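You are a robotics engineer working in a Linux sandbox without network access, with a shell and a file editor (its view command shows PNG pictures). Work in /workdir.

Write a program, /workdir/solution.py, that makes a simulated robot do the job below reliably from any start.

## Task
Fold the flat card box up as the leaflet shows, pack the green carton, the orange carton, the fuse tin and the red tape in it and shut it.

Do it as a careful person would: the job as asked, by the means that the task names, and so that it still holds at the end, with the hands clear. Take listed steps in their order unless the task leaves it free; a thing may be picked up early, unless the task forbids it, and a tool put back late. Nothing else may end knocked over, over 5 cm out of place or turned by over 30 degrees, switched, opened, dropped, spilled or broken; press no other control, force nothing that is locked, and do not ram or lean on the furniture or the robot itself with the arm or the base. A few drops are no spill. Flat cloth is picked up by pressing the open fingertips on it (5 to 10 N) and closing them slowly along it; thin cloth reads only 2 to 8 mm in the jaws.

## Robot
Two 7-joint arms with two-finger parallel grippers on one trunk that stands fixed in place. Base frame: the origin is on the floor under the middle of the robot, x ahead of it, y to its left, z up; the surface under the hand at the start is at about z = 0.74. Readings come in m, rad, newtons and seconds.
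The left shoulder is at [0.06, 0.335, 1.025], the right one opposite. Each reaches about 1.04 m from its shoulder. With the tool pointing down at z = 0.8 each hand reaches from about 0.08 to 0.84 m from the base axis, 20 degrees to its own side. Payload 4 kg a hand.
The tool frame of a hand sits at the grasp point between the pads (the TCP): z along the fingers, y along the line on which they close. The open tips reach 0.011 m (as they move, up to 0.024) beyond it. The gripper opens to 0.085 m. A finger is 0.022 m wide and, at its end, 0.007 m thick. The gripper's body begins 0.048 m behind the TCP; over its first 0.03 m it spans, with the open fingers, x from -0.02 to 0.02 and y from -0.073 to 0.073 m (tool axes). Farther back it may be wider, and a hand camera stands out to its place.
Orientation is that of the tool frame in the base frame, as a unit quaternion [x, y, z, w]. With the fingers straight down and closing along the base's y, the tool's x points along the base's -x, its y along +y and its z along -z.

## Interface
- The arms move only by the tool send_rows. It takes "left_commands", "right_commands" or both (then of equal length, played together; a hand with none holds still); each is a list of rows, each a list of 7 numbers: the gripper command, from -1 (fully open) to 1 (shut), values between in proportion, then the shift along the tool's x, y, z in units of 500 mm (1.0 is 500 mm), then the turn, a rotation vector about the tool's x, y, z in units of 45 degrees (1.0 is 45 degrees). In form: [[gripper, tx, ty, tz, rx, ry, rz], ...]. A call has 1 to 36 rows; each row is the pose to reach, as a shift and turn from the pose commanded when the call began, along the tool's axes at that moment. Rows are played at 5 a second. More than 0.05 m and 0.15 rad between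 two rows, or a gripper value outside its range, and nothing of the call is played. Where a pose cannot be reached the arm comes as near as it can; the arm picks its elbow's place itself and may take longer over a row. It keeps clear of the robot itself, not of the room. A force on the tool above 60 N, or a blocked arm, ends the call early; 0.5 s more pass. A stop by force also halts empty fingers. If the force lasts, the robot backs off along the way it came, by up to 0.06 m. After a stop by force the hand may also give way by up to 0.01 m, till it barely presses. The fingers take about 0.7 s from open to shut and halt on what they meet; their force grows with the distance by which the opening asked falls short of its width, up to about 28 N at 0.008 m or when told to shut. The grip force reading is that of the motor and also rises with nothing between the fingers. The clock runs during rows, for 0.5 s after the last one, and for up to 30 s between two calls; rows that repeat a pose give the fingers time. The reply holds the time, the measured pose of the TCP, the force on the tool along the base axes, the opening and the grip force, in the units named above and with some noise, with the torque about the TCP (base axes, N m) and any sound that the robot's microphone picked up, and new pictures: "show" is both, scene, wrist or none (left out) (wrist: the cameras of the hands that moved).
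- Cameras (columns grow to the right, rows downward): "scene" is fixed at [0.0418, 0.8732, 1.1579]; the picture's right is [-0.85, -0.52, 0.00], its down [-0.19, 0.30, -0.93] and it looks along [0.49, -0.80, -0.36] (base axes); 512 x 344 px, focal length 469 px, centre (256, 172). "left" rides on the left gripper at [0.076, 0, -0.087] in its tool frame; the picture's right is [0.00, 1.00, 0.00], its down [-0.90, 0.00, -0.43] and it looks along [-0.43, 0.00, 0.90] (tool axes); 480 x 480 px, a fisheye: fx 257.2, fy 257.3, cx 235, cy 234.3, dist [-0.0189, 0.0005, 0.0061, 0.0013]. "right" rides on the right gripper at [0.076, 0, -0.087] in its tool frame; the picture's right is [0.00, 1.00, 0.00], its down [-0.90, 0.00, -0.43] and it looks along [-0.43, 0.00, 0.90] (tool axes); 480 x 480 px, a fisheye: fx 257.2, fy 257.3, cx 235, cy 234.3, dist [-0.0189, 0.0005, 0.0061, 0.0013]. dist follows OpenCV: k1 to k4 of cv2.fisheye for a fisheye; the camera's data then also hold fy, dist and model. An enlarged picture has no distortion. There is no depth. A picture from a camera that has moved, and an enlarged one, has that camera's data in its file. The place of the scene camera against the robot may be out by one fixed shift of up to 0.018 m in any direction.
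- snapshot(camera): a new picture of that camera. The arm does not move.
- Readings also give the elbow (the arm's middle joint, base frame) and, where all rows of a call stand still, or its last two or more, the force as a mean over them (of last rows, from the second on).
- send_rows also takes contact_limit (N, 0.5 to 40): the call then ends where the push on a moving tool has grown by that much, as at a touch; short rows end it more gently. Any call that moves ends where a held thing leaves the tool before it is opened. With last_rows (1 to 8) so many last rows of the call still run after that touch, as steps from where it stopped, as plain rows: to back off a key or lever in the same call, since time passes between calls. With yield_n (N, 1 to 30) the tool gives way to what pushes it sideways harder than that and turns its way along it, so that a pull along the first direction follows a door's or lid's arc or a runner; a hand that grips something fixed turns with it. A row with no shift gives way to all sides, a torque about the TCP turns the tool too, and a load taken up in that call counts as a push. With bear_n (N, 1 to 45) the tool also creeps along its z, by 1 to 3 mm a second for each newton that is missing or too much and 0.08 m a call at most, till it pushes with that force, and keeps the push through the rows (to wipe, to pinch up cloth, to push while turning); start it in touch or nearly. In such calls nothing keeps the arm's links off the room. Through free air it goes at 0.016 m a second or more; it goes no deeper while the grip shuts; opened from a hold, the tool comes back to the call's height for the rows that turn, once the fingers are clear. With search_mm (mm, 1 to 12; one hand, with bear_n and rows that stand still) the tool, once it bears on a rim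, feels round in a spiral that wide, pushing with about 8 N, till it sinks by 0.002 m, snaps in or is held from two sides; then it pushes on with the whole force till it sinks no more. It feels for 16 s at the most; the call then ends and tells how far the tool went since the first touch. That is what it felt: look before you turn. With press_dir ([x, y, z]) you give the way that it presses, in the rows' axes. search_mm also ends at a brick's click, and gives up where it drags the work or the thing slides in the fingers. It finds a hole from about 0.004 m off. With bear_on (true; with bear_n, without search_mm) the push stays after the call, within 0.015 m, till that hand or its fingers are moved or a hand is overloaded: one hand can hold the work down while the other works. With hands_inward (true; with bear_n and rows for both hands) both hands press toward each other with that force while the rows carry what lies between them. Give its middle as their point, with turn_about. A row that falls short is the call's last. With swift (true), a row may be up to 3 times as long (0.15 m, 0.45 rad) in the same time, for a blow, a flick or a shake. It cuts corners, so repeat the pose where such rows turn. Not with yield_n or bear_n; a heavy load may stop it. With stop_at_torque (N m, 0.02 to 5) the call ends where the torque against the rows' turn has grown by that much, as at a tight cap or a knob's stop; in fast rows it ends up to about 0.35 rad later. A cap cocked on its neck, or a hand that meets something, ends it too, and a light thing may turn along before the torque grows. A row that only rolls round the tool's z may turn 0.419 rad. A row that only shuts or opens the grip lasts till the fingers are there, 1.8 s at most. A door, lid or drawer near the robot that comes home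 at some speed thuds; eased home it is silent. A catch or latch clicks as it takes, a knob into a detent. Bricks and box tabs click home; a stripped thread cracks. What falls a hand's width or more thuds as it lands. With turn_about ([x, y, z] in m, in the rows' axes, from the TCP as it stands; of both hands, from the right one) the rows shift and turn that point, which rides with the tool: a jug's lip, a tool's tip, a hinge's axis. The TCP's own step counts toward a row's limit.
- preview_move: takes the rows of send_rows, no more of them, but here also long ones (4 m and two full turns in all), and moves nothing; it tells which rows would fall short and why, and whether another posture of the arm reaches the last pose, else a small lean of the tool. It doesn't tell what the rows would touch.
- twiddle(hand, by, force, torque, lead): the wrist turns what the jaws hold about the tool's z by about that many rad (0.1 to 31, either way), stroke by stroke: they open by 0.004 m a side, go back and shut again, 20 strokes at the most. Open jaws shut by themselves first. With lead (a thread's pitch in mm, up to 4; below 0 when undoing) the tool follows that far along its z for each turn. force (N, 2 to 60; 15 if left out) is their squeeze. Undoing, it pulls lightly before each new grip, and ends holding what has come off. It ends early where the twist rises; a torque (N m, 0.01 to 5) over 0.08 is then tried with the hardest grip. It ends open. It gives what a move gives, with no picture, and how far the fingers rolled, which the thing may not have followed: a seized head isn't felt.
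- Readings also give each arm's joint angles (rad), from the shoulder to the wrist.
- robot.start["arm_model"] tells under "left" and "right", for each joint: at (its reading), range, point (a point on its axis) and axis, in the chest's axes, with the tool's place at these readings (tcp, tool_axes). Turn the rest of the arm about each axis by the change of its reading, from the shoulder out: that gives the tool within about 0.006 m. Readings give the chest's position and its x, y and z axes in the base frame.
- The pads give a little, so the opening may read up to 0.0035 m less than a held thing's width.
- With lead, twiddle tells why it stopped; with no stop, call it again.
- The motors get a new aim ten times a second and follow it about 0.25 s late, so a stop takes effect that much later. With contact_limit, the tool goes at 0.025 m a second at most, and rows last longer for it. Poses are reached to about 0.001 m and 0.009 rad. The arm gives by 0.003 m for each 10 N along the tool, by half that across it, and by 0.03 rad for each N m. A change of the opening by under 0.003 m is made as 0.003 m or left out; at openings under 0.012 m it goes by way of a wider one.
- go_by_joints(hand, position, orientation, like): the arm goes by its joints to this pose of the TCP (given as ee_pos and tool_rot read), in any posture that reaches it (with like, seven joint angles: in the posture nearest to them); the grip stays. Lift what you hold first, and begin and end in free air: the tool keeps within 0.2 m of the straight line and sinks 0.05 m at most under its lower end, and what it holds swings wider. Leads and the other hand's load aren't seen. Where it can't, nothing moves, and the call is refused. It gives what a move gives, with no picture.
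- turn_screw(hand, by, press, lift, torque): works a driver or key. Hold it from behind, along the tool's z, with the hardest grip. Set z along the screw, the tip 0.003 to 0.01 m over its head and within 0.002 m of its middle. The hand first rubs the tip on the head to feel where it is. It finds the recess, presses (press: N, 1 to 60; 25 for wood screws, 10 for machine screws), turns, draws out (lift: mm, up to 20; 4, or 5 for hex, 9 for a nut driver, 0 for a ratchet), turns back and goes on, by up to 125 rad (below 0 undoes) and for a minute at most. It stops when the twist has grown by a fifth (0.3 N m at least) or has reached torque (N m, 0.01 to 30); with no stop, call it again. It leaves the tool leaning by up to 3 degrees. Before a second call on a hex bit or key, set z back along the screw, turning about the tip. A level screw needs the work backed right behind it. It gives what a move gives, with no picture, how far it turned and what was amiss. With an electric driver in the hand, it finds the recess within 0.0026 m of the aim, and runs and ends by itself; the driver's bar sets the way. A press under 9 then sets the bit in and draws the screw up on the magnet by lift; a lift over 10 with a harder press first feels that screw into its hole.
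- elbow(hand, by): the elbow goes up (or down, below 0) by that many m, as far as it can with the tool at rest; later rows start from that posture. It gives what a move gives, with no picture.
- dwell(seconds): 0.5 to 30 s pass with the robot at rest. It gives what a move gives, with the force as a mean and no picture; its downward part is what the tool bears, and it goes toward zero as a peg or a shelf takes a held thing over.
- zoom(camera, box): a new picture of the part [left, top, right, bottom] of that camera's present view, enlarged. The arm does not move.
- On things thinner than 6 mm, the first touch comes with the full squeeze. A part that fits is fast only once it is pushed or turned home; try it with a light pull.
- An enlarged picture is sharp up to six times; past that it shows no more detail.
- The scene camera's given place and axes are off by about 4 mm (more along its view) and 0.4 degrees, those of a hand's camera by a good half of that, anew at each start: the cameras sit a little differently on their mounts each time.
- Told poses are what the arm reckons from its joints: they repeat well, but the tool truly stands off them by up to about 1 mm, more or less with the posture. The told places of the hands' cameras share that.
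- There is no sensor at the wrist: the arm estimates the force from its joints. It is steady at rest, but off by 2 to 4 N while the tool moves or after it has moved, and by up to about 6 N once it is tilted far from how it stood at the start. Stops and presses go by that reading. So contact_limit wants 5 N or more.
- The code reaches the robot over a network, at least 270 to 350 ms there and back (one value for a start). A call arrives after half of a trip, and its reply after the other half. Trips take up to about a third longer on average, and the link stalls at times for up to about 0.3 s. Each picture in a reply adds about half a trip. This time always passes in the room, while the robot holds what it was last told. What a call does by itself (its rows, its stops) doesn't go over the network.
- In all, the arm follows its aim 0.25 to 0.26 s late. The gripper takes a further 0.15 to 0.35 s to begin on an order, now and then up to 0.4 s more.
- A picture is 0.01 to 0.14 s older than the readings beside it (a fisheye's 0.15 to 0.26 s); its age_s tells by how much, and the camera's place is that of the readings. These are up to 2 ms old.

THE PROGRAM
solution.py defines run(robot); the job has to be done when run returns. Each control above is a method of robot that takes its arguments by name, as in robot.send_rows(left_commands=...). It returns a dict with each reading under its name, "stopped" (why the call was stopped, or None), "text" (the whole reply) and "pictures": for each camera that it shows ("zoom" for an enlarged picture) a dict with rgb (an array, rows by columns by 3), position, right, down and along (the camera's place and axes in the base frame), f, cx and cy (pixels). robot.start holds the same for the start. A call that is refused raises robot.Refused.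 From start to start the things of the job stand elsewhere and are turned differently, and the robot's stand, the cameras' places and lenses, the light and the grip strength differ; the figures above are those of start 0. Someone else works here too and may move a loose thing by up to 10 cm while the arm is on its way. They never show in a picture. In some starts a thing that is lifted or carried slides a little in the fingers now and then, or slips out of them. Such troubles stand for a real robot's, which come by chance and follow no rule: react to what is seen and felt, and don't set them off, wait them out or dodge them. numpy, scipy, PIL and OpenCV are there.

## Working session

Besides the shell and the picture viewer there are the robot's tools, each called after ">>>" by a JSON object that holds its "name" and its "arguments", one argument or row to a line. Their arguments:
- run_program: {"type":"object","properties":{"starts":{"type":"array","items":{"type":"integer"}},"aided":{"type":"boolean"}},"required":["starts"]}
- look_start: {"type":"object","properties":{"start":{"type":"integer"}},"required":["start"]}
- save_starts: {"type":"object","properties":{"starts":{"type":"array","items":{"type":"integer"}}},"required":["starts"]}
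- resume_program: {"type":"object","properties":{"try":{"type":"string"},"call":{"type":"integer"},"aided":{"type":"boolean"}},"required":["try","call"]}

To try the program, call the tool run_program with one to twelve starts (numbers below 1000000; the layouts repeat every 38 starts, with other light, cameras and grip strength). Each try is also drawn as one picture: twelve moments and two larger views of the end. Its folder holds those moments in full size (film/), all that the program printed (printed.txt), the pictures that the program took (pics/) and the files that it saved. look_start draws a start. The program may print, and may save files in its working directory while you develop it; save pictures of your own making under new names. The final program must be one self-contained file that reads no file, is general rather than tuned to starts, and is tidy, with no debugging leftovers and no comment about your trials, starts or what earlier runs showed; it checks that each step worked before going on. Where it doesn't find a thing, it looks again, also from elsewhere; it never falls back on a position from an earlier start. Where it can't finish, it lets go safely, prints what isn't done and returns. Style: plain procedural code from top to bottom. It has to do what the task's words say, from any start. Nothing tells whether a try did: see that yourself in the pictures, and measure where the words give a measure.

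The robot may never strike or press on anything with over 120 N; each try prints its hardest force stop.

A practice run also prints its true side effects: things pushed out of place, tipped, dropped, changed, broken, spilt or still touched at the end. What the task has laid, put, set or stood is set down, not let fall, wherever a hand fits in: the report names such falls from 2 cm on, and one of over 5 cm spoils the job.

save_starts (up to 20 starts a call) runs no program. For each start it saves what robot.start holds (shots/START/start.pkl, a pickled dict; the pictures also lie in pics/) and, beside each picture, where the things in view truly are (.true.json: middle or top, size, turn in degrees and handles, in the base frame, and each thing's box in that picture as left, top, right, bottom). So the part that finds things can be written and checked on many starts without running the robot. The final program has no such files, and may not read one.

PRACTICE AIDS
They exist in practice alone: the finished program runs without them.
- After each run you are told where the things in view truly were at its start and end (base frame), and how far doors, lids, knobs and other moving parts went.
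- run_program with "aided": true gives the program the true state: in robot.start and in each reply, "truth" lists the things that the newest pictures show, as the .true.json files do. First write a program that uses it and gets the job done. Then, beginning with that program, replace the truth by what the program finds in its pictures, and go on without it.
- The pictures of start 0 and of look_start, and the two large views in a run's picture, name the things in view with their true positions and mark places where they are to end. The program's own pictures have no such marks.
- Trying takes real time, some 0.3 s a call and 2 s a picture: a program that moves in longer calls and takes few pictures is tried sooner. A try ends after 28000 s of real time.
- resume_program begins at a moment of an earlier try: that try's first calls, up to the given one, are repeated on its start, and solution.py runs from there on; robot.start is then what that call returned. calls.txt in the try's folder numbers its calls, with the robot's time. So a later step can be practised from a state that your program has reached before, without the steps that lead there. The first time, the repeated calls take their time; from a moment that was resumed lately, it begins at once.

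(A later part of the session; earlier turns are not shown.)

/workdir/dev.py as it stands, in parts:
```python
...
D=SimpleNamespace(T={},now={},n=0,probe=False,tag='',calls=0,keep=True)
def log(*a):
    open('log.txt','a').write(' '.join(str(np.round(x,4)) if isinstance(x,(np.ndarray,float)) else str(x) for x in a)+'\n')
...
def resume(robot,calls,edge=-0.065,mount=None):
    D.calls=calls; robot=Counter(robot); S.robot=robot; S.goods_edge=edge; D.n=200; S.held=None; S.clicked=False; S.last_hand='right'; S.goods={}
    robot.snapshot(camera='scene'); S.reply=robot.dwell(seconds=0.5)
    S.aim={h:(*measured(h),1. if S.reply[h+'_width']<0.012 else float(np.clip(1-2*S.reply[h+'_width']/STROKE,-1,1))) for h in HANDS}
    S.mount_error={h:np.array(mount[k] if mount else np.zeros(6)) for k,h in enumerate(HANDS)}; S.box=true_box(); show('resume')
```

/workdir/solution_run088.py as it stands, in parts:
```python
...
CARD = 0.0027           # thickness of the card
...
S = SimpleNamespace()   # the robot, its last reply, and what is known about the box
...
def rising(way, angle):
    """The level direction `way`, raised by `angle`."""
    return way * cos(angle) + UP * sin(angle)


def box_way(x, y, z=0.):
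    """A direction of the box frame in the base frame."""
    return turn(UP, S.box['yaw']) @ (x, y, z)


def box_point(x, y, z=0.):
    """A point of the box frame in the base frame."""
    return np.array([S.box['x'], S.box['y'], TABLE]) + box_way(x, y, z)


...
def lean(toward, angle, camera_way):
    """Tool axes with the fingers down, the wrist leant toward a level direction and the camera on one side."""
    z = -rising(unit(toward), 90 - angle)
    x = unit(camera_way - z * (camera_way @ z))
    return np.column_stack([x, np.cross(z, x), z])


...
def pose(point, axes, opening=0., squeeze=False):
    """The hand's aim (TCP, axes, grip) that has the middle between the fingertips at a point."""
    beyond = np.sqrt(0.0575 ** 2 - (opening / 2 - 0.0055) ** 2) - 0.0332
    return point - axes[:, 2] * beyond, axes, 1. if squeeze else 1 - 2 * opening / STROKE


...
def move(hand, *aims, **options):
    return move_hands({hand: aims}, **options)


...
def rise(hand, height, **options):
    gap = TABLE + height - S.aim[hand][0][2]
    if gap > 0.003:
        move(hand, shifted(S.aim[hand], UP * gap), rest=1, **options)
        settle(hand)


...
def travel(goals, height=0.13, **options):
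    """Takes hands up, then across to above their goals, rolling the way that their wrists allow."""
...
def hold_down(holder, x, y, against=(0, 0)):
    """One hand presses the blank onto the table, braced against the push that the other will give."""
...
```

```bash
cd /workdir && grep -n zoom runs/00*/calls.txt | head -30; for d in runs/003_start0 runs/004_start0 runs/005_start0; do echo $d; ls $d $d/pics | head -40; done; grep -n "aided\|truth" runs/089*/solution.py | head
```

```text
runs/003_start0/calls.txt:1:1 0.3 s zoom
runs/003_start0/calls.txt:2:2 0.8 s zoom
runs/003_start0/calls.txt:3:3 1.3 s zoom
runs/003_start0/calls.txt:4:4 1.9 s zoom
runs/004_start0/calls.txt:2:2 3.3 s zoom
runs/004_start0/calls.txt:3:3 3.8 s zoom
runs/004_start0/calls.txt:4:4 4.4 s zoom
runs/004_start0/calls.txt:5:5 5.0 s zoom
runs/004_start0/calls.txt:6:6 5.6 s zoom
runs/004_start0/calls.txt:7:7 6.2 s zoom
runs/004_start0/calls.txt:8:8 6.7 s zoom
runs/004_start0/calls.txt:10:10 10.1 s zoom
runs/004_start0/calls.txt:11:11 10.6 s zoom
runs/004_start0/calls.txt:12:12 11.3 s zoom
runs/004_start0/calls.txt:13:13 11.8 s zoom
runs/004_start0/calls.txt:14:14 12.4 s zoom
runs/005_start0/calls.txt:3:3 5.1 s zoom
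runs/005_start0/calls.txt:4:4 5.6 s zoom
runs/005_start0/calls.txt:5:5 6.2 s zoom
runs/005_start0/calls.txt:6:6 6.8 s zoom
runs/005_start0/calls.txt:7:7 7.3 s zoom
runs/005_start0/calls.txt:8:8 7.8 s zoom
runs/005_start0/calls.txt:9:9 8.4 s zoom
runs/005_start0/calls.txt:10:10 9.0 s zoom
runs/006_start8/calls.txt:12:12 22.4 s zoom
runs/007_start8/calls.txt:21:21 40.0 s zoom
runs/008_start8/calls.txt:19:19 35.4 s zoom
runs/008_start8/calls.txt:21:21 38.1 s zoom
runs/008_start8/calls.txt:23:23 40.9 s zoom
runs/008_start8/calls.txt:26:26 45.9 s zoom
runs/003_start0
runs/003_start0:
calls.txt
film
film.png
pics
printed.txt
solution.py

runs/003_start0/pics:
000_left.json
000_left.png
000_right.json
000_right.png
000_scene.json
000_scene.png
001_zoom.json
001_zoom.png
002_zoom.json
002_zoom.png
003_zoom.json
003_zoom.png
004_zoom.json
004_zoom.png
runs/004_start0
runs/004_start0:
calls.txt
film
film.png
pics
printed.txt
solution.py
top.pkl

runs/004_start0/pics:
000_left.json
000_left.png
000_right.json
000_right.png
000_scene.json
000_scene.png
001_left.json
001_left.png
001_scene.json
001_scene.png
002_zoom.json
002_zoom.png
003_zoom.json
003_zoom.png
004_zoom.json
004_zoom.png
005_zoom.json
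005_zoom.png
006_zoom.json
006_zoom.png
007_zoom.json
007_zoom.png
008_zoom.json
008_zoom.png
009_left.json
009_left.png
009_scene.json
009_scene.png
010_zoom.json
010_zoom.png
runs/005_start0
runs/005_start0:
calls.txt
film
film.png
pics
printed.txt
solution.py

runs/005_start0/pics:
000_left.json
000_left.png
000_right.json
000_right.png
000_scene.json
000_scene.png
002_left.json
002_left.png
002_scene.json
002_scene.png
003_zoom.json
003_zoom.png
004_zoom.json
004_zoom.png
005_zoom.json
005_zoom.png
006_zoom.json
006_zoom.png
007_zoom.json
007_zoom.png
008_zoom.json
008_zoom.png
009_zoom.json
009_zoom.png
010_zoom.json
010_zoom.png
1388:    if r.get('truth'): D.now={t['name'].replace('flat card box ',''):t for t in r['truth']}; D.T.update(D.now)
1408:    if D.keep: pickle.dump(dict(hand=hand,pic=pic,truth=true_box(),T=D.T,seen=list(D.now),prior=S.box,tag=D.tag,mount=S.mount_error),open('look%03d.pkl'%D.n,'wb'))
```

```bash
cd /workdir && cat mont.py; python3 - <<'E'
from PIL import Image
import glob
fs=sorted(glob.glob('runs/005_start0/pics/*zoom.png'))
ims=[Image.open(f).convert('RGB') for f in fs]
print([i.size for i in ims])
W=420
ims=[i.resize((W,int(i.size[1]*W/i.size[0]))) for i in ims]
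H=max(i.size[1] for i in ims)
m=Image.new('RGB',(W*4,H*2),'white')
for k,i in enumerate(ims): m.paste(i,((k%4)*W,(k//4)*H))
m.save('leaflet_montage.png')
E
```

```text
import sys,glob
from PIL import Image,ImageDraw
out=sys.argv[1]; cols=int(sys.argv[2]); fs=sys.argv[3:]
ims=[Image.open(f).convert('RGB') for f in fs]
w=max(i.width for i in ims);h=max(i.height for i in ims)
M=Image.new('RGB',(w*cols,h*((len(ims)+cols-1)//cols)))
for k,(i,f) in enumerate(zip(ims,fs)):
    ImageDraw.Draw(i).text((2,2),f.split('/')[-1],fill=(255,255,0))
    M.paste(i,((k%cols)*w,(k//cols)*h))
M.save(out)
[(480, 480), (480, 480), (480, 480), (480, 480), (480, 480), (480, 480), (480, 480), (480, 480)]
```

View /workdir/leaflet_montage.png

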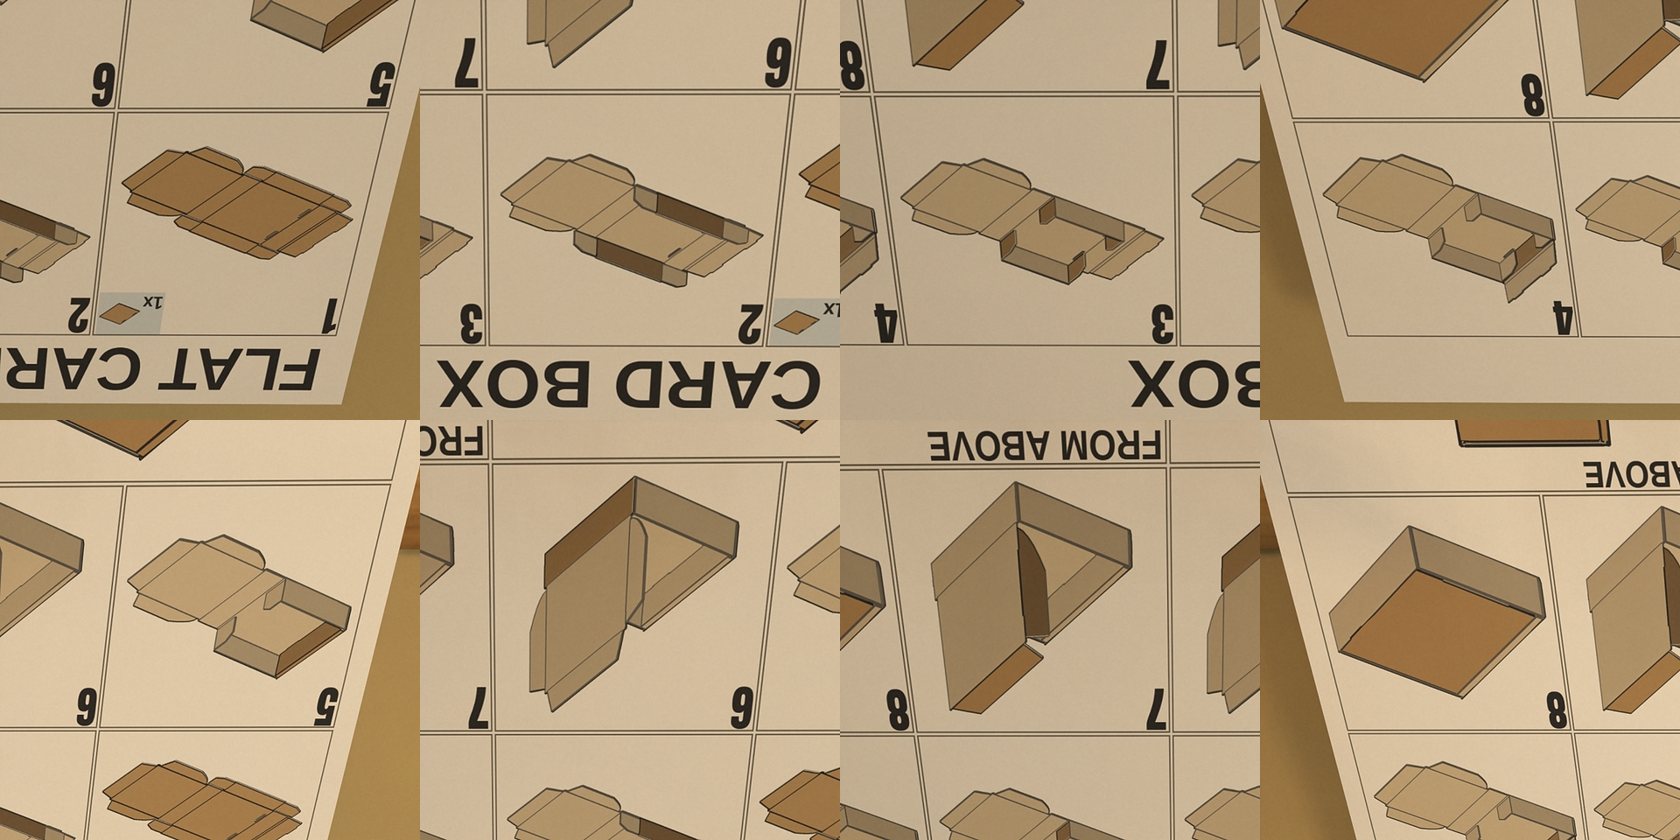

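```bash
cd /workdir; cat mk.sh final.sh brief.sh; echo ----; cat dev.py; echo ----; cat x13.py; echo ----; cat sub.py; ls src; ls runs | tail -45 | tr '\n' ' '
```

```text
#!/bin/bash
cd /workdir; cat src/*.py "$@" > solution.py; python3 -m py_compile solution.py && wc -l solution.py
#!/bin/bash
cd /workdir; cat src/*.py | grep -v "^ *probe(" > solution.py; python3 -m py_compile solution.py && wc -l solution.py; awk 'length>120{print "long",NR}' solution.py
#!/bin/bash
# troubles and end state of each start of a run
for d in /workdir/runs/$1_start*; do echo "== ${d##*_}: $(cat $d/printed.txt | tail -1)"; awk '/^[a-z]/{step=$1" "$2} /FAILED|NOT DONE|NOT SEEN|elbow|tilt/{print "  ["step"]"substr($0,2,110)} /^end/{print "  "$0}' $d/log.txt | head -${2:-12}; done
----


# ======== development only
import pickle,time
D=SimpleNamespace(T={},now={},n=0,probe=False,tag='',calls=0,keep=True)
def log(*a):
    open('log.txt','a').write(' '.join(str(np.round(x,4)) if isinstance(x,(np.ndarray,float)) else str(x) for x in a)+'\n')
def absorb(r):
    if r.get('truth'): D.now={t['name'].replace('flat card box ',''):t for t in r['truth']}; D.T.update(D.now)
def true_box():
    T=D.now; b=D.T['flat card box']; x,y=b['centre'][:2]; yaw=b['yaw']
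    if all(k in T for k in ('left side','right side','front wall','back wall')):
        p=[np.array(T[k]['pivot']) for k in ('left side','right side','front wall','back wall')]
        x,y=np.mean(p+[b['centre']],0)[:2]; e=unit(p[1]-p[0]); f=unit(p[3]-p[2]); yaw=np.degrees(np.arctan2(e[1]-f[0],e[0]+f[1]))
    return dict(x=x,y=y,yaw=yaw,**{k:D.T[k]['now'] if k in D.T else 0 for k in FLAT})
def short(k): return ''.join(w[0] for w in k.split()).upper() if ' ' in k else k
def berr():
    t=true_box(); return 'e(%.1f,%.1f,%.1f)'%((S.box['x']-t['x'])*1e3,(S.box['y']-t['y'])*1e3,(S.box['yaw']-t['yaw']+180)%360-180)
def show(tag):
    b=true_box(); old=getattr(D,'shown',{}); D.shown=b
    log(tag,' '.join('%s=%.0f'%(short(k),b[k]) for k in FLAT if abs(b[k]-old.get(k,0))>1.5))
def probe(tag):
    if not D.probe: return
    S.robot.snapshot(camera='scene'); h=S.last_hand
    p,R=measured(h); q=(p+R[:,2]*0.024-box_point(0,0))@turn(UP,S.box['yaw'])*1e3
    show('   .%s%s F%s w%.1f tip%s'%(tag,berr(),np.round(S.reply[h+'_ft_force']).astype(int),S.reply[h+'_width']*1e3,np.round(q).astype(int)))
def take_view(hand):
    pic=S.robot.snapshot(camera=hand)['pictures'][hand]; D.n+=1
    if D.keep: pickle.dump(dict(hand=hand,pic=pic,truth=true_box(),T=D.T,seen=list(D.now),prior=S.box,tag=D.tag,mount=S.mount_error),open('look%03d.pkl'%D.n,'wb'))
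    return make_view(hand,pic)
_fb=fit_box
def fit_box(box,view,panels):
    r=_fb(box,view,panels); D.sure.append('%.2f'%r[1]); return r
_lb=look_at_box
def look_at_box(hand,panels=()):
    D.sure=[]; v=_lb(hand,panels); t=true_box()
    names=[n for p in panels for n in states(S.box,p)[-1]]
    log('  look%d'%D.n,hand[0],'/'.join(D.sure),berr() if v else 'NOT SEEN','(%.3f,%.3f,%.0f)'%(t['x'],t['y'],t['yaw']) if not panels else '',' '.join('%s%.0f/%.0f'%(short(k),S.box[k],t[k]) for k in names))
    return v
_sg=spot_goods
def spot_goods(view):
    seen=_sg(view); o=[]
    for k,g in seen.items():
        t=D.T.get(k)
        if t: e=(g.foot-(*t['centre'][:2],t['foot_top_z'][0]))*1e3; o.append('%s%.2f(%.0f,%.0f,%.0f%s)%s'%(k[0].upper(),g.score,*e,';%.0f'%((g.yaw-t['yaw']+90)%180-90) if 'carton' in k else '','' if k in D.now else '?'))
    log('  goods%d'%D.n,*o,*['%s-tilt%d'%(k[0].upper(),D.T[k]['tilt']) for k in GOODS if k in D.T and D.T[k]['tilt']>3]); return seen
_cal=calibrate
def calibrate():
    r=_cal(); log('cal',r,berr(),*[np.round(e,1).tolist() for e in S.mount_error.values()]); return r
_mh=move_hands
def move_hands(paths,**k):
    try: return _mh(paths,**k)
    finally:
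        extra=[l for l in S.reply['text'].split('\n') if not l.startswith(('left_','right_','chest','clock')) and 'joints allow' not in l and 'stops so far' not in l and 'changed by as much' not in l and 'left the tool' not in l and l.strip() and not ('contact_limit' in k and 'stop' in l.lower())]
        e=S.reply['right_elbow'][1]; q=[S.reply[h+'_joint angles'][6] for h in HANDS]
        if e<-0.385 or max(np.abs(q))>2.95: log('     elbow',e,q)
        if extra: log('     >',' | '.join(extra)[:200])
_te=tuck_elbow
def tuck_elbow():
    a=S.reply['right_joint angles'][2],S.reply['right_elbow'][1]; c=D.calls; _te()
    if D.calls>c: log('     tuck',a,'->',S.reply['right_joint angles'][2],S.reply['right_elbow'][1])
_lo=lower
def lower(aim,by):
    r=_lo(aim,by); log('   touch %.1f'%(r*1e3),'F',S.reply['right_ft_force'][2],'w%.1f f%.0f'%(S.reply['right_width']*1e3,S.reply['right_finger_force'])); return r
_tk=take
def take(name):
    r=_tk(name); log('   took',r[1] or '','w%.1f f%.0f'%(S.reply['right_width']*1e3,S.reply['right_finger_force']),'roll %.0f'%(heading(S.aim['right'][1][:,0])%360)); return r
_F=Failed.__init__
def _init(s,*a): log('  FAILED',*a,'call',D.calls); _F(s,*a)
Failed.__init__=_init
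_do=do
def do(act,done,*what):
    D.tag=act.__name__; D.probe=D.probe or D.tag=='shut_lid'; log(act.__name__,*what,'call',D.calls)
    def done2(*w):
        r=done(*w)
        if not r: log('  NOT DONE call',D.calls)
        return r
    _do(act,done2,*what)
class Counter:
    def __init__(s,r): s.r=r; s.start=r.start; s.Refused=r.Refused; absorb(r.start)
    def __getattr__(s,k):
        def f(**a):
            D.calls+=1; r=getattr(s.r,k)(**a); absorb(r); return r
        return f
_run=run
def run(robot):
    _run(Counter(robot)); show('end')
def resume(robot,calls,edge=-0.065,mount=None):
    D.calls=calls; robot=Counter(robot); S.robot=robot; S.goods_edge=edge; D.n=200; S.held=None; S.clicked=False; S.last_hand='right'; S.goods={}
    robot.snapshot(camera='scene'); S.reply=robot.dwell(seconds=0.5)
    S.aim={h:(*measured(h),1. if S.reply[h+'_width']<0.012 else float(np.clip(1-2*S.reply[h+'_width']/STROKE,-1,1))) for h in HANDS}
    S.mount_error={h:np.array(mount[k] if mount else np.zeros(6)) for k,h in enumerate(HANDS)}; S.box=true_box(); show('resume')
----


def run(robot):
    resume(robot,202,-0.03,[[0]*6,[0]*6]); t=true_box(); log(t['x'],t['y'],t['yaw'])
    for h in HANDS:
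        p,R=measured(h); log(h,np.round((p+R[:,2]*0.024-box_point(0,0))@turn(UP,S.box['yaw'])*1e3),S.reply[h+'_ft_force'])
    print(open('log.txt').read())
----
def sub(p,*pairs):
    s=open(p).read()
    for a,b in pairs:
        assert s.count(a)==1,(p,a,s.count(a)); s=s.replace(a,b)
    open(p,'w').write(s)
a_head.py
b_vision.py
d_motion.py
e_fold.py
f_pack.py
g_run.py
080_start2690 080_start2801 080_start2912 080_start770 080_start871 081_start2110 082_start2110 083_start2110 084_start2110 084_start2801 084_start3004 084_start3117 084_start3230 084_start3343 084_start3456 084_start3569 084_start3682 084_start770 085_start4563 085_start4641 085_start4720 085_start4799 085_start4877 085_start4956 085_start5035 085_start5114 085_start5193 085_start5272 085_start5351 085_start5429 086_start5272 087_start5272 088_start6084 088_start6162 088_start6239 088_start6317 088_start6396 088_start6474 088_start6551 088_start6629 088_start6706 088_start6785 088_start6863 088_start6940 089_start6162 
```

```bash
cd /workdir && d=$(ls -d runs/084_* | head -1); echo $d; ls $d | head; cut -c1-210 $d/log.txt | head -70; for d in runs/088_start6084 runs/085_start4563 runs/084_*; do stat -c '%n %y' $d/calls.txt; done; tail -1 runs/088_start6084/calls.txt
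```

```text
runs/084_start2110
calls.txt
film
film.png
log.txt
look001.pkl
look002.pkl
look003.pkl
look004.pkl
look005.pkl
look006.pkl
     tuck (0.103, -0.3009) -> 0.853 -0.2261
     tuck (-0.009, -0.135) -> 0.541 -0.0719
cal True e(-0.7,-1.1,-0.1) [1.8, -2.5, 7.0, -0.1, 0.4, -0.1] [-2.0, 0.7, -0.9, -0.0, 0.1, -0.1]
  goods8 R0.93(-0,-1,1) O0.85(-0,-1,1;-0) F0.84(-1,1,-7) G0.79(0,2,-4;-1)
fold_side right call 19
  look9 r 1.00 e(-0.4,0.1,-0.2) (0.432,0.115,5) 
  look10 l 0.95 e(-1.4,-1.2,-0.3)  RS9/6 RFE0/-0 RBE0/0
  NOT DONE call 40
  look11 r 1.00 e(-0.4,-0.5,0.4) (0.429,0.114,5) 
  look12 l 0.85 e(-1.2,-1.3,-0.2)  RS93/90 RFE-40/-39 RBE-41/-39
fold_side left call 61
  look13 l 0.94 e(-1.2,-1.3,-0.1) (0.425,0.112,6) 
  look14 l 0.81 e(-0.9,-1.6,-0.2) (0.521,0.142,0) 
  look15 r 0.92 e(-0.7,-0.4,-0.1) (0.521,0.142,0) 
  look16 l 0.78 e(-0.9,-1.3,-0.2)  LS95/91 LFE-42/-41 LBE-41/-41
fold_ears back 165 72 call 92
  look17 r 0.89 e(-0.1,0.3,-0.2) (0.520,0.140,-1) 
  look18 l 0.65/0.65 e(-0.5,-0.8,-0.0)  LBE85/86 RBE85/86
fold_ears front 165 76 call 110
  look19 l 0.75 e(-0.5,-2.7,-0.0) (0.518,0.139,-1) 
  look20 r 0.80 e(-0.4,-0.7,-0.1)  LFE88/87 RFE92/85
crease_front call 128
  look21 l 0.68/0.68 e(-1.1,-2.8,-0.0) (0.516,0.140,-1) 
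  look22 r 0.71 e(-0.2,1.0,-0.0)  FW4/1 WT56/60 IW3/4
lock_front call 149
  look23 l 0.53/0.51 e(-1.1,-2.3,-0.1) (0.516,0.141,-1) 
     > heard: click, click
  look24 r 0.94 e(0.1,-1.6,-0.0)  FW91/89 WT93/91 IW85/88
fold_ears back 180 88 call 177
  look25 r 0.76 e(-1.0,-0.7,-0.1) (0.517,0.141,-1) 
  look26 r 0.87 e(-0.2,-0.2,0.0) (0.521,0.063,-0) 
  look27 r 0.88 e(-0.5,-0.0,0.1) (0.521,0.063,-0) 
  look28 l 0.85 e(-1.1,-0.3,0.1)  LBE96/95 RBE94/95
fold_wing left call 205
  look29 r 0.94 e(0.6,-0.1,-0.4) (0.519,0.061,0) 
  look30 l 0.91 e(-0.8,-0.5,-0.5)  LLW98/99
fold_wing right call 226
  look31 r 0.92 e(0.9,0.5,-0.3) (0.515,0.058,0) 
  look32 l 0.92 e(-0.1,-0.5,0.4)  RLW13/8
  NOT DONE call 247
  look33 r 0.92 e(1.2,0.4,0.5) (0.514,0.057,0) 
  look34 l 0.93 e(-0.6,-0.5,0.1)  RLW105/100
fold_flap call 268
  look35 r 0.93 e(-0.2,0.2,0.2) (0.515,0.056,1) 
  look36 l 0.88 e(-0.6,0.4,0.3)  LF57/53
raise_back call 289
  look37 r 0.88 e(0.3,-0.5,0.0) (0.513,0.054,1) 
  look38 r 0.86 e(0.4,-0.1,-0.1)  BW32/32 lid0/-0 LF52/53
pack green carton call 310
  goods39 O1.00(-1,-3,-4;-1) G0.96(-3,-2,-5;-0) F0.92(-6,-6,-8)
   touch 4.9 F 3.3 w60.0 f0
   took  w37.6 f8 roll 44
  look40 r 0.86 e(-1.1,-0.2,-0.2) (0.510,0.052,1) 
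   touch 0.5 F 3.6 w37.6 f8
  look41 r 0.87 e(0.0,0.1,-0.1) (0.510,0.052,1) 
  goods41 G0.92(-1,1,-3;1)
pack orange carton call 326
  goods42 O1.05(-3,-3,-6;-0) R1.03(-3,-2,-3)
   touch 5.6 F 2.9 w61.9 f0
   took  w39.5 f6 roll 44
  look43 r 0.80 e(-1.1,-0.5,0.2) (0.510,0.052,1) 
   touch -0.4 F 2.0 w39.5 f7
  look44 r 0.87 e(0.3,0.1,-0.2) (0.510,0.052,1) 
  goods44 G0.91(-1,1,-3;0) O0.90(1,1,-3;-0)
pack fuse tin call 342
  goods45 R1.03(-2,-2,-3) F0.88(-4,0,-7)
   touch 8.2 F 1.9 w67.3 f0
   took  w45.2 f21 roll 360
  look46 r 0.85 e(-0.2,-1.3,0.0) (0.510,0.052,1) 
   touch 0.9 F 2.0 w44.8 f20
runs/088_start6084/calls.txt 1970-01-01 00:00:00.000000000 +0000
runs/085_start4563/calls.txt 1970-01-01 00:00:00.000000000 +0000
runs/084_start2110/calls.txt 1970-01-01 00:00:00.000000000 +0000
runs/084_start2801/calls.txt 1970-01-01 00:00:00.000000000 +0000
runs/084_start3004/calls.txt 1970-01-01 00:00:00.000000000 +0000
runs/084_start3117/calls.txt 1970-01-01 00:00:00.000000000 +0000
runs/084_start3230/calls.txt 1970-01-01 00:00:00.000000000 +0000
runs/084_start3343/calls.txt 1970-01-01 00:00:00.000000000 +0000
runs/084_start3456/calls.txt 1970-01-01 00:00:00.000000000 +0000
runs/084_start3569/calls.txt 1970-01-01 00:00:00.000000000 +0000
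runs/084_start3682/calls.txt 1970-01-01 00:00:00.000000000 +0000
runs/084_start770/calls.txt 1970-01-01 00:00:00.000000000 +0000
374 909.5 s snapshot
```

```bash
cd /workdir && cat src/e_fold.py | sed -n 1,95p; echo ...; grep -n "" src/e_fold.py | sed -n '/def fold_wing/,$p'; for d in runs/084_*; do echo $d $(grep -h "^fold_wing left\|^raise_back" $d/log.txt | tr '\n' ' ') $(grep -A1 "^fold_wing left" $d/log.txt | tail -1 | grep -o '([0-9.,-]*) *$') $(grep -h "^cal" $d/log.txt | cut -d')' -f2); done; cat runs/084_start3004/printed.txt | tail -3
```

```text
# ---------------------------------------------------------------- folding

def hold_down(holder, x, y, against=(0, 0)):
    """One hand presses the blank onto the table, braced against the push that the other will give."""
    side = OWN_SIDE[holder]
    axes, spot = lean(side, 25, side), box_point(x, y, CARD)
    waiting = pose(spot - side * 0.17 + UP * 0.13, lean(side, -5, -side), STROKE)
    travel({holder: pose(spot + UP * 0.11, axes), other(holder): waiting})
    require(box_stayed(holder), 'the box has moved')
    move(holder, pose(box_point(x, y, CARD + 0.006), axes))
    press(holder, 27, 7, bear_on=True)
    strain = (np.array(S.reply[holder + '_ft_force']) - 3 * box_way(*against)) * (1, 1, 0)
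    press(holder, 27, 3, strain * 0.0006, bear_on=True)


def pry_up(hand, hinge, way, length, camera_way, effort):
    """Bends a flat panel up by pushing on its edge with the pad of one open finger."""
    axes = lean(way, 5, camera_way)
    pad = jaw_way(axes, way) * STROKE / 2

    def at(out, up):
        return pose(hinge + way * out + UP * up - pad, axes, STROKE)

    def pad_place():
        point, now = measured(hand)
        return point + jaw_way(now, way) * STROKE / 2 + now[:, 2] * 0.011 - hinge

    travel({hand: at(length + 0.009, 0.08)})
    move(hand, at(length + 0.009, 0.006), rest=1)
    move(hand, at(length + 0.009, -0.003), step=0.002, contact_limit=6)
    table = np.clip(pad_place()[2] - 0.0005, -0.002, 0.0003) - 0.0004 * effort
    move(hand, at(length - 0.007, table), step=0.003, rest=3)
    bite = 0.0085 + 0.002 * effort
    radius = pad_place() @ way - bite
    move(hand, *(at(radius * cos(a), table + (radius + 0.55 * bite) * sin(a)) for a in np.linspace(0, 55, 10)),
         step=0.004, rest=1)
    move(hand, at((length + 0.004) * cos(55), (length + 0.002) * sin(55)), at(length + 0.012, length * 0.9),
         step=0.006)
    move(hand, at(length + 0.012, 0.05), rest=1)


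def fold_over(hand, hinge, way, length, camera_way, tilt, top, newtons):
    """Gets the shut fingers under a raised panel and folds it past where it is to stay, as card springs back."""
    outside = hinge + way * (length + 0.012)
    axes = within_reach(hand, outside + way * 0.007, lean(way, tilt, camera_way))
    back = jaw_way(axes, way)

    def at(point):
        return pose(point + back * 0.0065, axes)

    def on(angle):
        along, normal = rising(way, angle), rising(way, angle - 90)
        point = hinge + (UP + normal) * CARD / 2 + along * length
        point += np.interp(angle, (110, 150), (0.011, 0.005)) * (axes[:, 2] if normal @ axes[:, 2] > 0 else -along)
        point += normal * 0.013 * max(0, -back @ normal)
        return at(np.array([*point[:2], max(point[2], TABLE + 0.005)]))

    move(hand, at(outside + UP * 0.06), rest=3)
    move(hand, at(outside + UP * 0.005), rest=1)
    move(hand, *map(on, np.linspace(18, top, 18)), step=0.01)
    if newtons:
        probe('top')
        press(hand, newtons, 20)
        probe('pressed')
        S.aim[hand] = shifted(S.aim[hand], -UP * newtons * 0.0004)
    else:
        # The fingers may have stuck high on the edge; a second sweep, begun clear of it, reaches the full angle.
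        move(hand, *map(on, (*np.linspace(top, 25, 8), *np.linspace(25, top, 14))), step=0.01, rest=1)
        probe('swept')
    free = 0.55 * top - 8
    move(hand, *map(on, np.linspace(top, free, 6)), shifted(on(free), UP * 0.04), step=0.015)


def fold_panel(worker, name, along, tilt, top, newtons, effort):
    """Folds up a panel that lies at the rim of the blank, working `along` its crease from the box's middle."""
    _, (x, y), crease, outline = PANELS[name]
    length = max(np.dot(outline, (x, y))) - crease
    mine = OWN_SIDE[worker][1]
    if x:
        hold_down(other(worker), -0.02 * x, along - 0.045 * mine, (-x, 0))
        hinge, camera_way = box_point(x * crease, along), box_way(0, mine)
    else:
        hold_down(other(worker), 0, crease - 0.1, (0, -y))
        hinge, camera_way = box_point(along, y * crease), box_way(1, 0)
    if S.box[name] < 30:
        pry_up(worker, hinge, box_way(x, y), length, camera_way, effort + 1)
    fold_over(worker, hinge, box_way(x, y), length, camera_way, tilt, top, newtons)


def side_worker():
    """The hand that can best work on a side wall, as the blank lies."""
    return 'left' if S.box['yaw'] < 8 else 'right'

...
315:def fold_wing(side, effort):
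316:    """Leaflet step 7: a wing of the lid in."""
317:    fold_panel('left', side + ' lid wing', 0.215, 10, 160, 15 + 6 * effort, effort)
318:
319:
320:def wing_in(side):
321:    inspect('left', [side + ' lid wing'], 0.2)
322:    return S.box[side + ' lid wing'] > 88
323:
324:
325:def fold_flap(effort):
326:    """Leaflet step 7: the lid's flap, creased only lightly so that its spring will hold the lid shut."""
327:    fold_panel('left', 'lid flap', 0, 20, 103, 0, effort)
328:
329:
330:def flap_creased():
331:    inspect('left', ['lid flap'], 0.2)
332:    return S.box['lid flap'] > 44
333:
334:
335:def behind_lid(wall, lid, tilt, depth):
336:    """The left fingertips on the outside of the lid, `depth` from its front crease."""
337:    back = box_way(0, 1)
338:    axes, normal = lean(back, tilt, back), rising(back, wall + lid - 90)
339:    point = (box_point(0, 0.0815, CARD / 2) + rising(back, wall) * 0.0445 + rising(back, wall + lid) * 0.152
340:             - rising(back, max(wall + lid, 90 - tilt)) * depth)
341:    point += normal * (CARD / 2 + 0.022 * max(0, -axes[:, 0] @ normal))
342:    return pose(point + axes[:, 0] * 0.011, axes)
343:
344:
345:def get_behind_lid(aim):
346:    outside = shifted(aim, box_way(0, 0.05))
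347:    travel({'left': outside}, 0.2)
348:    move('left', outside, aim)
349:
350:
351:def raise_back(effort):
352:    """Leaflet step 6: the back wall up. The lid is lifted by a wing, so that the fingers get under it."""
353:    hold_down('right', 0, -0.03)
354:    across, back, hinge = box_way(1, 0), box_way(0, 1), box_point(0, 0.0815, CARD / 2)
355:
356:    def on_wing(angle, opening, clear=0.):
357:        slant, swing = turn(back, S.box['left lid wing'] - 90), turn(across, angle)
358:        axes = slant @ lean(back, 25, back)
359:        point = back * 0.14 - across * 0.0925 + slant @ UP * 0.014 - axes[:, 2] * clear
360:        return pose(hinge + swing @ point, swing @ axes, opening)
361:
362:    if S.box['back wall'] < 12:
363:        travel({'left': on_wing(0, 0.035, 0.06)})
364:        move('left', on_wing(0, 0.035, 0.05), on_wing(0, 0.035))
365:        move('left', on_wing(0, 0), rest=4)
366:        move('left', *(on_wing(a, 0) for a in (*np.linspace(0, 50, 10), 40, 30, 22)), step=0.015)
367:        move('left', on_wing(22, 0.035), rest=3)
368:        move('left', on_wing(22, 0.035, 0.06))
369:        probe('lifted')
370:    get_behind_lid(behind_lid(12, 0, 45, 0.025))
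371:    move('left', *(behind_lid(a, 0, 45, 0.045 - (a - 20) / 3500) for a in np.linspace(20, 93, 22)), step=0.012, rest=1)
372:    probe('raised')
373:    move('left', *(behind_lid(a, 0, 45, 0.025) for a in np.linspace(90, 30, 8)), step=0.03)
374:    move('left', shifted(S.aim['left'], back * 0.05))
375:
376:
377:def back_raised():
378:    inspect('right', ['back wall'], 0.05, 0.2)
379:    return S.box['back wall'] > 24
runs/084_start2110 fold_wing left call 205 raise_back call 289 (0.519,0.061,0) [1.8, -2.5, 7.0, -0.1, 0.4, -0.1] [-2.0, 0.7, -0.9, -0.0, 0.1, -0.1]
runs/084_start2801 fold_wing left call 184 raise_back call 268 (0.518,0.087,1) [-2.2, -1.9, 3.0, -0.1, 0.2, -0.2] [-1.9, -0.3, 0.4, -0.1, 0.2, -0.1]
runs/084_start3004 fold_wing left call 182 raise_back call 245 (0.518,0.052,1) [0.2, -1.0, -1.1, -0.1, 0.1, -0.1] [-1.8, 0.8, 0.6, 0.1, 0.0, 0.2]
runs/084_start3117 fold_wing left call 184 raise_back call 247 (0.518,0.038,1) [0.6, -3.0, 4.5, -0.2, 0.0, 0.1] [2.4, -1.3, 4.4, 0.4, -0.1, 0.2]
runs/084_start3230 fold_wing left call 184 raise_back call 247 (0.517,0.052,0) [2.2, -0.6, 2.6, 0.1, -0.0, 0.1] [0.3, 0.6, 1.4, -0.0, -0.4, 0.2]
runs/084_start3343 fold_wing left call 182 raise_back call 245 (0.519,0.037,0) [2.3, -2.0, 1.2, -0.2, -0.0, -0.3] [-0.5, 1.2, 2.3, -0.1, -0.1, -0.0]
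runs/084_start3456 fold_wing left call 204 raise_back call 288 (0.519,0.037,0) [1.4, -1.6, 2.5, 0.0, -0.0, -0.2] [1.8, 1.0, 0.8, -0.3, -0.1, 0.1]
runs/084_start3569 fold_wing left call 203 raise_back call 266 (0.519,0.038,1) [1.0, -2.6, 1.6, -0.0, -0.1, -0.1] [-1.3, 2.7, 4.5, 0.1, -0.0, 0.0]
runs/084_start3682 fold_wing left call 203 raise_back call 287 (0.517,0.037,1) [-0.2, -1.0, -4.0, -0.1, 0.4, 0.0] [-0.6, -1.8, 1.8, 0.4, 0.1, 0.1]
runs/084_start770 fold_wing left call 204 raise_back call 267 (0.516,0.038,0) [1.9, 2.0, 5.6, 0.2, -0.0, 0.0] [0.4, -2.1, 1.5, -0.3, -0.0, 0.1]
The box is folded, packed and shut.
```

View /workdir/runs/084_start3004/film.png

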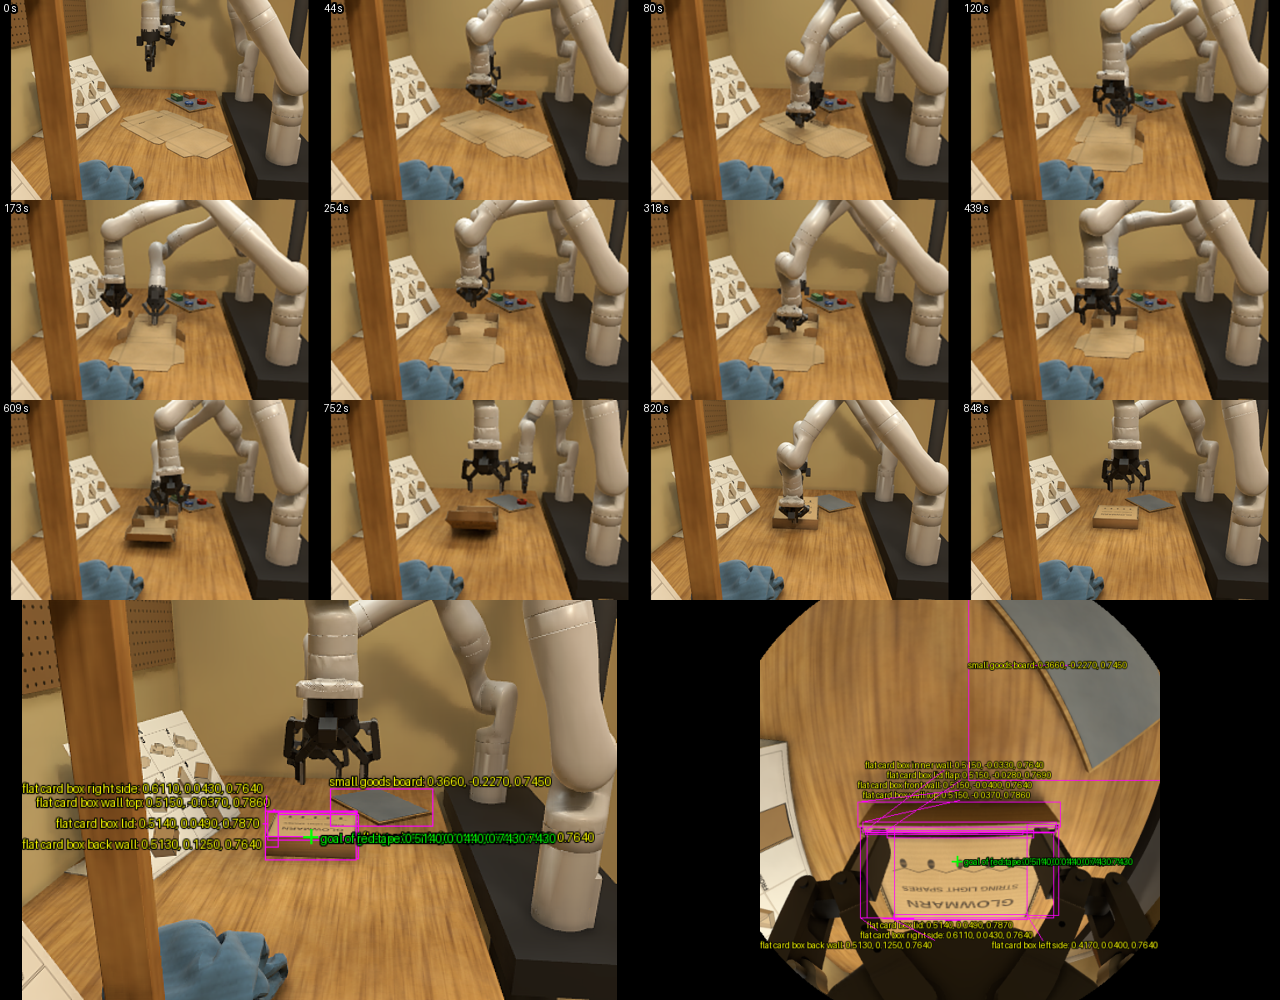

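```bash
cd /workdir
python3 - <<'E'
import pickle
d=pickle.load(open('runs/084_start3004/look033.pkl','rb'))
for k in ('flat card box','back wall','lid','left side'): print(k,d['T'][k])
E
grep -n "" runs/084_start3004/log.txt | sed -n 26,45p | cut -c1-150
cat > x14.py <<'E'


def tilt_info(tag):
    S.robot.snapshot(camera='scene'); T=D.T; h=S.last_hand
    log(tag,'tilt',T['flat card box'].get('tilt'),'BW',T['back wall']['now'],'lid',T['lid']['now'],'FW',T['front wall']['now'],'LBE',T['left back ear']['now'],'piv',T['back wall']['pivot'],T['lid']['pivot'],'F',np.round(S.reply[h+'_ft_force']),'yaw',T['flat card box']['yaw'])

def run(robot):
    resume(robot,182,-0.083,[[0.2,-1.0,-1.1,-0.1,0.1,-0.1],[-1.8,0.8,0.6,0.1,0.0,0.2]]); tilt_info('start')
    try:
        hold_down('left',0,0.109,(0,0.5)); tilt_info('held')
        out, hinge = box_way(0,-1), box_point(0,0.0815,CARD/2)
        def on_tray(angle,bite):
            axes, normal = lean(out,35-angle/3,box_way(1,0)), rising(out,angle)
            return pose(hinge+normal*(0.1645-bite+0.0065*abs(normal@axes[:,1]))+rising(out,angle+90)*0.015,axes)
        travel({'right':on_tray(0,-0.012)})
        move('right',on_tray(0,-0.012),rest=1); tilt_info('outside')
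        move('right',on_tray(0,0.006),step=0.006,rest=1); tilt_info('bite')
        for a,b in ((0,20),(20,45),(45,70),(70,88),(88,60),(60,32)):
            move('right',*(on_tray(t,0.006-0.002*t/90) for t in np.linspace(a,b,8)),step=0.012,rest=1); tilt_info('at%d'%b)
        move('right',on_tray(32,-0.03),step=0.01,rest=1); tilt_info('off')
        rise('left',0.2,step=0.01); tilt_info('released')
        S.robot.dwell(seconds=2); tilt_info('later')
    except Failed as f: log('failed',f)
    print(open('log.txt').read())
E
./mk.sh dev.py x14.py
```

```text
flat card box {'name': 'flat card box', 'centre': [0.517, 0.047, 0.742], 'size': [0.193, 0.163, 0.003], 'yaw': 1.0, 'tilt': 0, 'foot_top_z': [0.74, 0.743]}
back wall {'name': 'flat card box back wall', 'centre': [0.515, 0.152, 0.742], 'moves': 'turns', 'axis': [1.0, 0.02, 0.0], 'pivot': [0.515, 0.129, 0.742], 'now': -0.0, 'shut_open': [90.0, 0.0]}
lid {'name': 'flat card box lid', 'centre': [0.513, 0.251, 0.741], 'moves': 'turns', 'axis': [1.0, 0.02, 0.0], 'pivot': [0.514, 0.174, 0.741], 'now': 0.0, 'shut_open': [90.0, 0.0]}
left side {'name': 'flat card box left side', 'centre': [0.42, 0.046, 0.764], 'moves': 'turns', 'axis': [-0.02, 1.0, 0.0], 'pivot': [0.42, 0.046, 0.742], 'now': 89.5, 'shut_open': [90.0, 0.0]}
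26:  look23 r 0.79 e(-1.4,-0.1,-0.2) (0.517,0.132,1) 
27:  look24 r 0.90 e(-0.5,0.9,-0.1) (0.521,0.054,0) 
28:  look25 r 0.90 e(-0.4,0.4,-0.1) (0.521,0.054,0) 
29:  look26 l 0.89 e(-0.6,0.2,0.0)  LBE95/96 RBE95/96
30:fold_wing left call 182
31:  look27 r 0.95 e(0.8,0.9,-0.2) (0.518,0.052,1) 
32:  look28 l 0.94 e(0.1,-0.6,0.2)  LLW97/98
33:fold_wing right call 203
34:  look29 r 0.96 e(1.1,0.1,0.4) (0.516,0.050,0) 
35:  look30 l 0.94 e(0.5,0.2,-0.1)  RLW98/99
36:fold_flap call 224
37:  look31 r 0.95 e(1.2,1.1,0.1) (0.516,0.048,1) 
38:  look32 l 0.91 e(-0.4,0.6,0.2)  LF55/53
39:raise_back call 245
40:  look33 r 0.90 e(-0.1,-0.1,0.1) (0.517,0.047,1) 
41:  look34 r 0.91 e(0.2,1.5,-0.1)  BW32/33 lid0/-0 LF50/53
42:pack green carton call 266
43:  goods35 O1.02(-2,1,-3;0) G0.91(-1,2,-3;-0) F0.90(-5,5,-6)
44:   touch 2.6 F 2.3 w60.4 f0
45:   took  w37.6 f9 roll 305
1495 solution.py
```

>>> {"name": "resume_program", "arguments": {
  "try": "084_start3004",
  "call": 182,
  "aided": true
}}

```text
start 3004: the program crashed; ended at 436 s after 3 calls; force stops 0; side effects: none; picture: runs/090_start3004/film.png
truly, at the start (base frame, m): flat card box middle [0.487, 0.085, 0.741], turned 47.0 degrees; green carton middle [0.436, -0.254, 0.765], turned -55.0 degrees; flat card box inside top [0.486, 0.086, 0.743], turned 47.0 degrees; orange carton middle [0.367, -0.302, 0.763], turned -55.0 degrees; fuse tin middle [0.369, -0.158, 0.761], turned -145.0 degrees; red tape middle [0.3, -0.206, 0.76], turned -145.0 degrees; flat card box right side middle [0.569, 0.171, 0.741], turned to 0.0 degrees (shut 90.0, open 0.0); flat card box front wall middle [0.563, 0.013, 0.741], turned to -0.0 degrees (shut 90.0, open 0.0); flat card box right front ear middle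 [0.646, 0.098, 0.741], turned to -0.0 degrees (shut 90.0, open 0.0); flat card box wall top middle [0.582, -0.005, 0.741], turned to -0.0 degrees (shut 90.0, open 0.0); flat card box back wall middle [0.411, 0.156, 0.741], turned to -0.0 degrees (shut 90.0, open 0.0); flat card box right back ear middle [0.493, 0.242, 0.741], turned to 0.0 degrees (shut 90.0, open 0.0); flat card box inner wall middle [0.601, -0.022, 0.741], turned to 0.0 degrees (shut 90.0, open 0.0); flat card box left side middle [0.406, -0.002, 0.741], turned to 0.0 degrees (shut 90.0, open 0.0); flat card box left front ear middle [0.483, -0.075, 0.741], turned to -0.0 degrees (shut 90.0, open 0.0); flat card box left back ear middle [0.33, 0.069, 0.741], turned to 0.0 degrees (shut 90.0, open 0.0)
truly, at the end (base frame, m): flat card box middle [0.518, 0.052, 0.741], turned 1.0 degrees; green carton middle [0.436, -0.254, 0.765], turned -55.0 degrees; flat card box inside top [0.518, 0.054, 0.743], turned 1.0 degrees; orange carton middle [0.367, -0.302, 0.763], turned -55.0 degrees; fuse tin middle [0.369, -0.158, 0.761], turned -145.0 degrees; red tape middle [0.3, -0.206, 0.76], turned -145.0 degrees; flat card box wall top middle [0.519, -0.026, 0.786], turned to 93.0 degrees (shut 90.0, open 0.0); flat card box inner wall middle [0.519, -0.022, 0.764], turned to 86.1 degrees (shut 90.0, open 0.0); flat card box front wall middle [0.519, -0.03, 0.764], turned to 89.4 degrees (shut 90.0, open 0.0); flat card box right side middle [0.615, 0.053, 0.764], turned to 89.5 degrees (shut 90.0, open 0.0); flat card box left side middle [0.421, 0.051, 0.764], turned to 89.5 degrees (shut 90.0, open 0.0); flat card box right back ear middle [0.589, 0.129, 0.764], turned to 95.5 degrees (shut 90.0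, open 0.0); flat card box left back ear middle [0.446, 0.127, 0.764], turned to 95.7 degrees (shut 90.0, open 0.0); flat card box back wall middle [0.517, 0.156, 0.742], turned to 0.0 degrees (shut 90.0, open 0.0); small goods board middle [0.366, -0.227, 0.745], turned -145.0 degrees; flat card box lid middle [0.516, 0.255, 0.742], turned to -0.0 degrees (shut 90.0, open 0.0)
truly, parts that move: flat card box right side turns from 90 (shut) to 0 (open) degrees: 0 at the start, 0 to 160.2 on the way, 89.5 at the end; flat card box front wall turns from 90 (shut) to 0 (open) degrees: -0 at the start, -0 to 90.7 on the way, 89.4 at the end; flat card box right front ear turns from 90 (shut) to 0 (open) degrees: -0 at the start, -76.2 to 162.1 on the way, 89.6 at the end; flat card box wall top turns from 90 (shut) to 0 (open) degrees: -0 at the start, -0 to 116.8 on the way, 93 at the end; flat card box back wall turns from 90 (shut) to 0 (open) degrees: -0 at the start, -0.1 to 0.9 on the way, 0 at the end; flat card box right back ear turns from 90 (shut) to 0 (open) degrees: 0 at the start, -76.1 to 172 on the way, 95.5 at the end; flat card box inner wall turns from 90 (shut) to 0 (open) degrees: 0 at the start, 0 to 110.2 on the way, 86.1 at the end; flat card box left side turns from 90 (shut) to 0 (open) degrees: 0 at the start, 0 to 160.7 on the way, 89.5 at the end
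Traceback (most recent call last):
  File "solution.py", line 1479, in run
    resume(robot,182,-0.083,[[0.2,-1.0,-1.1,-0.1,0.1,-0.1],[-1.8,0.8,0.6,0.1,0.0,0.2]]); tilt_info('start')
                                                                                         ~~~~~~~~~^^^^^^^^^
  File "solution.py", line 1476, in tilt_info
    log(tag,'tilt',T['flat card box'].get('tilt'),'BW',T['back wall']['now'],'lid',T['lid']['now'],'FW',T['front wall']['now'],'LBE',T['left back ear']['now'],'piv',T['back wall']['pivot'],T['lid']['pivot'],'F',np.round(S.reply[h+'_ft_force']),'yaw',T['flat card box']['yaw'])
                                                                                   ~^^^^^^^
KeyError: 'lid'
```

```bash
cd /workdir && python3 - <<'E'
from sub import sub
s=open('x14.py').read()
a=s.index('def tilt_info'); b=s.index('def run')
s=s[:a]+'''def tilt_info(tag):
    S.robot.snapshot(camera='scene'); T=D.now; h=S.last_hand
    g=lambda n,k='now': T.get(n,{}).get(k)
    log(tag,'tilt',g('flat card box','tilt'),'BW',g('back wall'),'lid',g('lid'),'FW',g('front wall'),'LBE',g('left back ear'),'piv',g('back wall','pivot'),'F',np.round(S.reply[h+'_ft_force']),'yaw',g('flat card box','yaw'))

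'''+s[b:]
open('x14.py','w').write(s)
E
./mk.sh dev.py x14.py
```

```text
1496 solution.py
```

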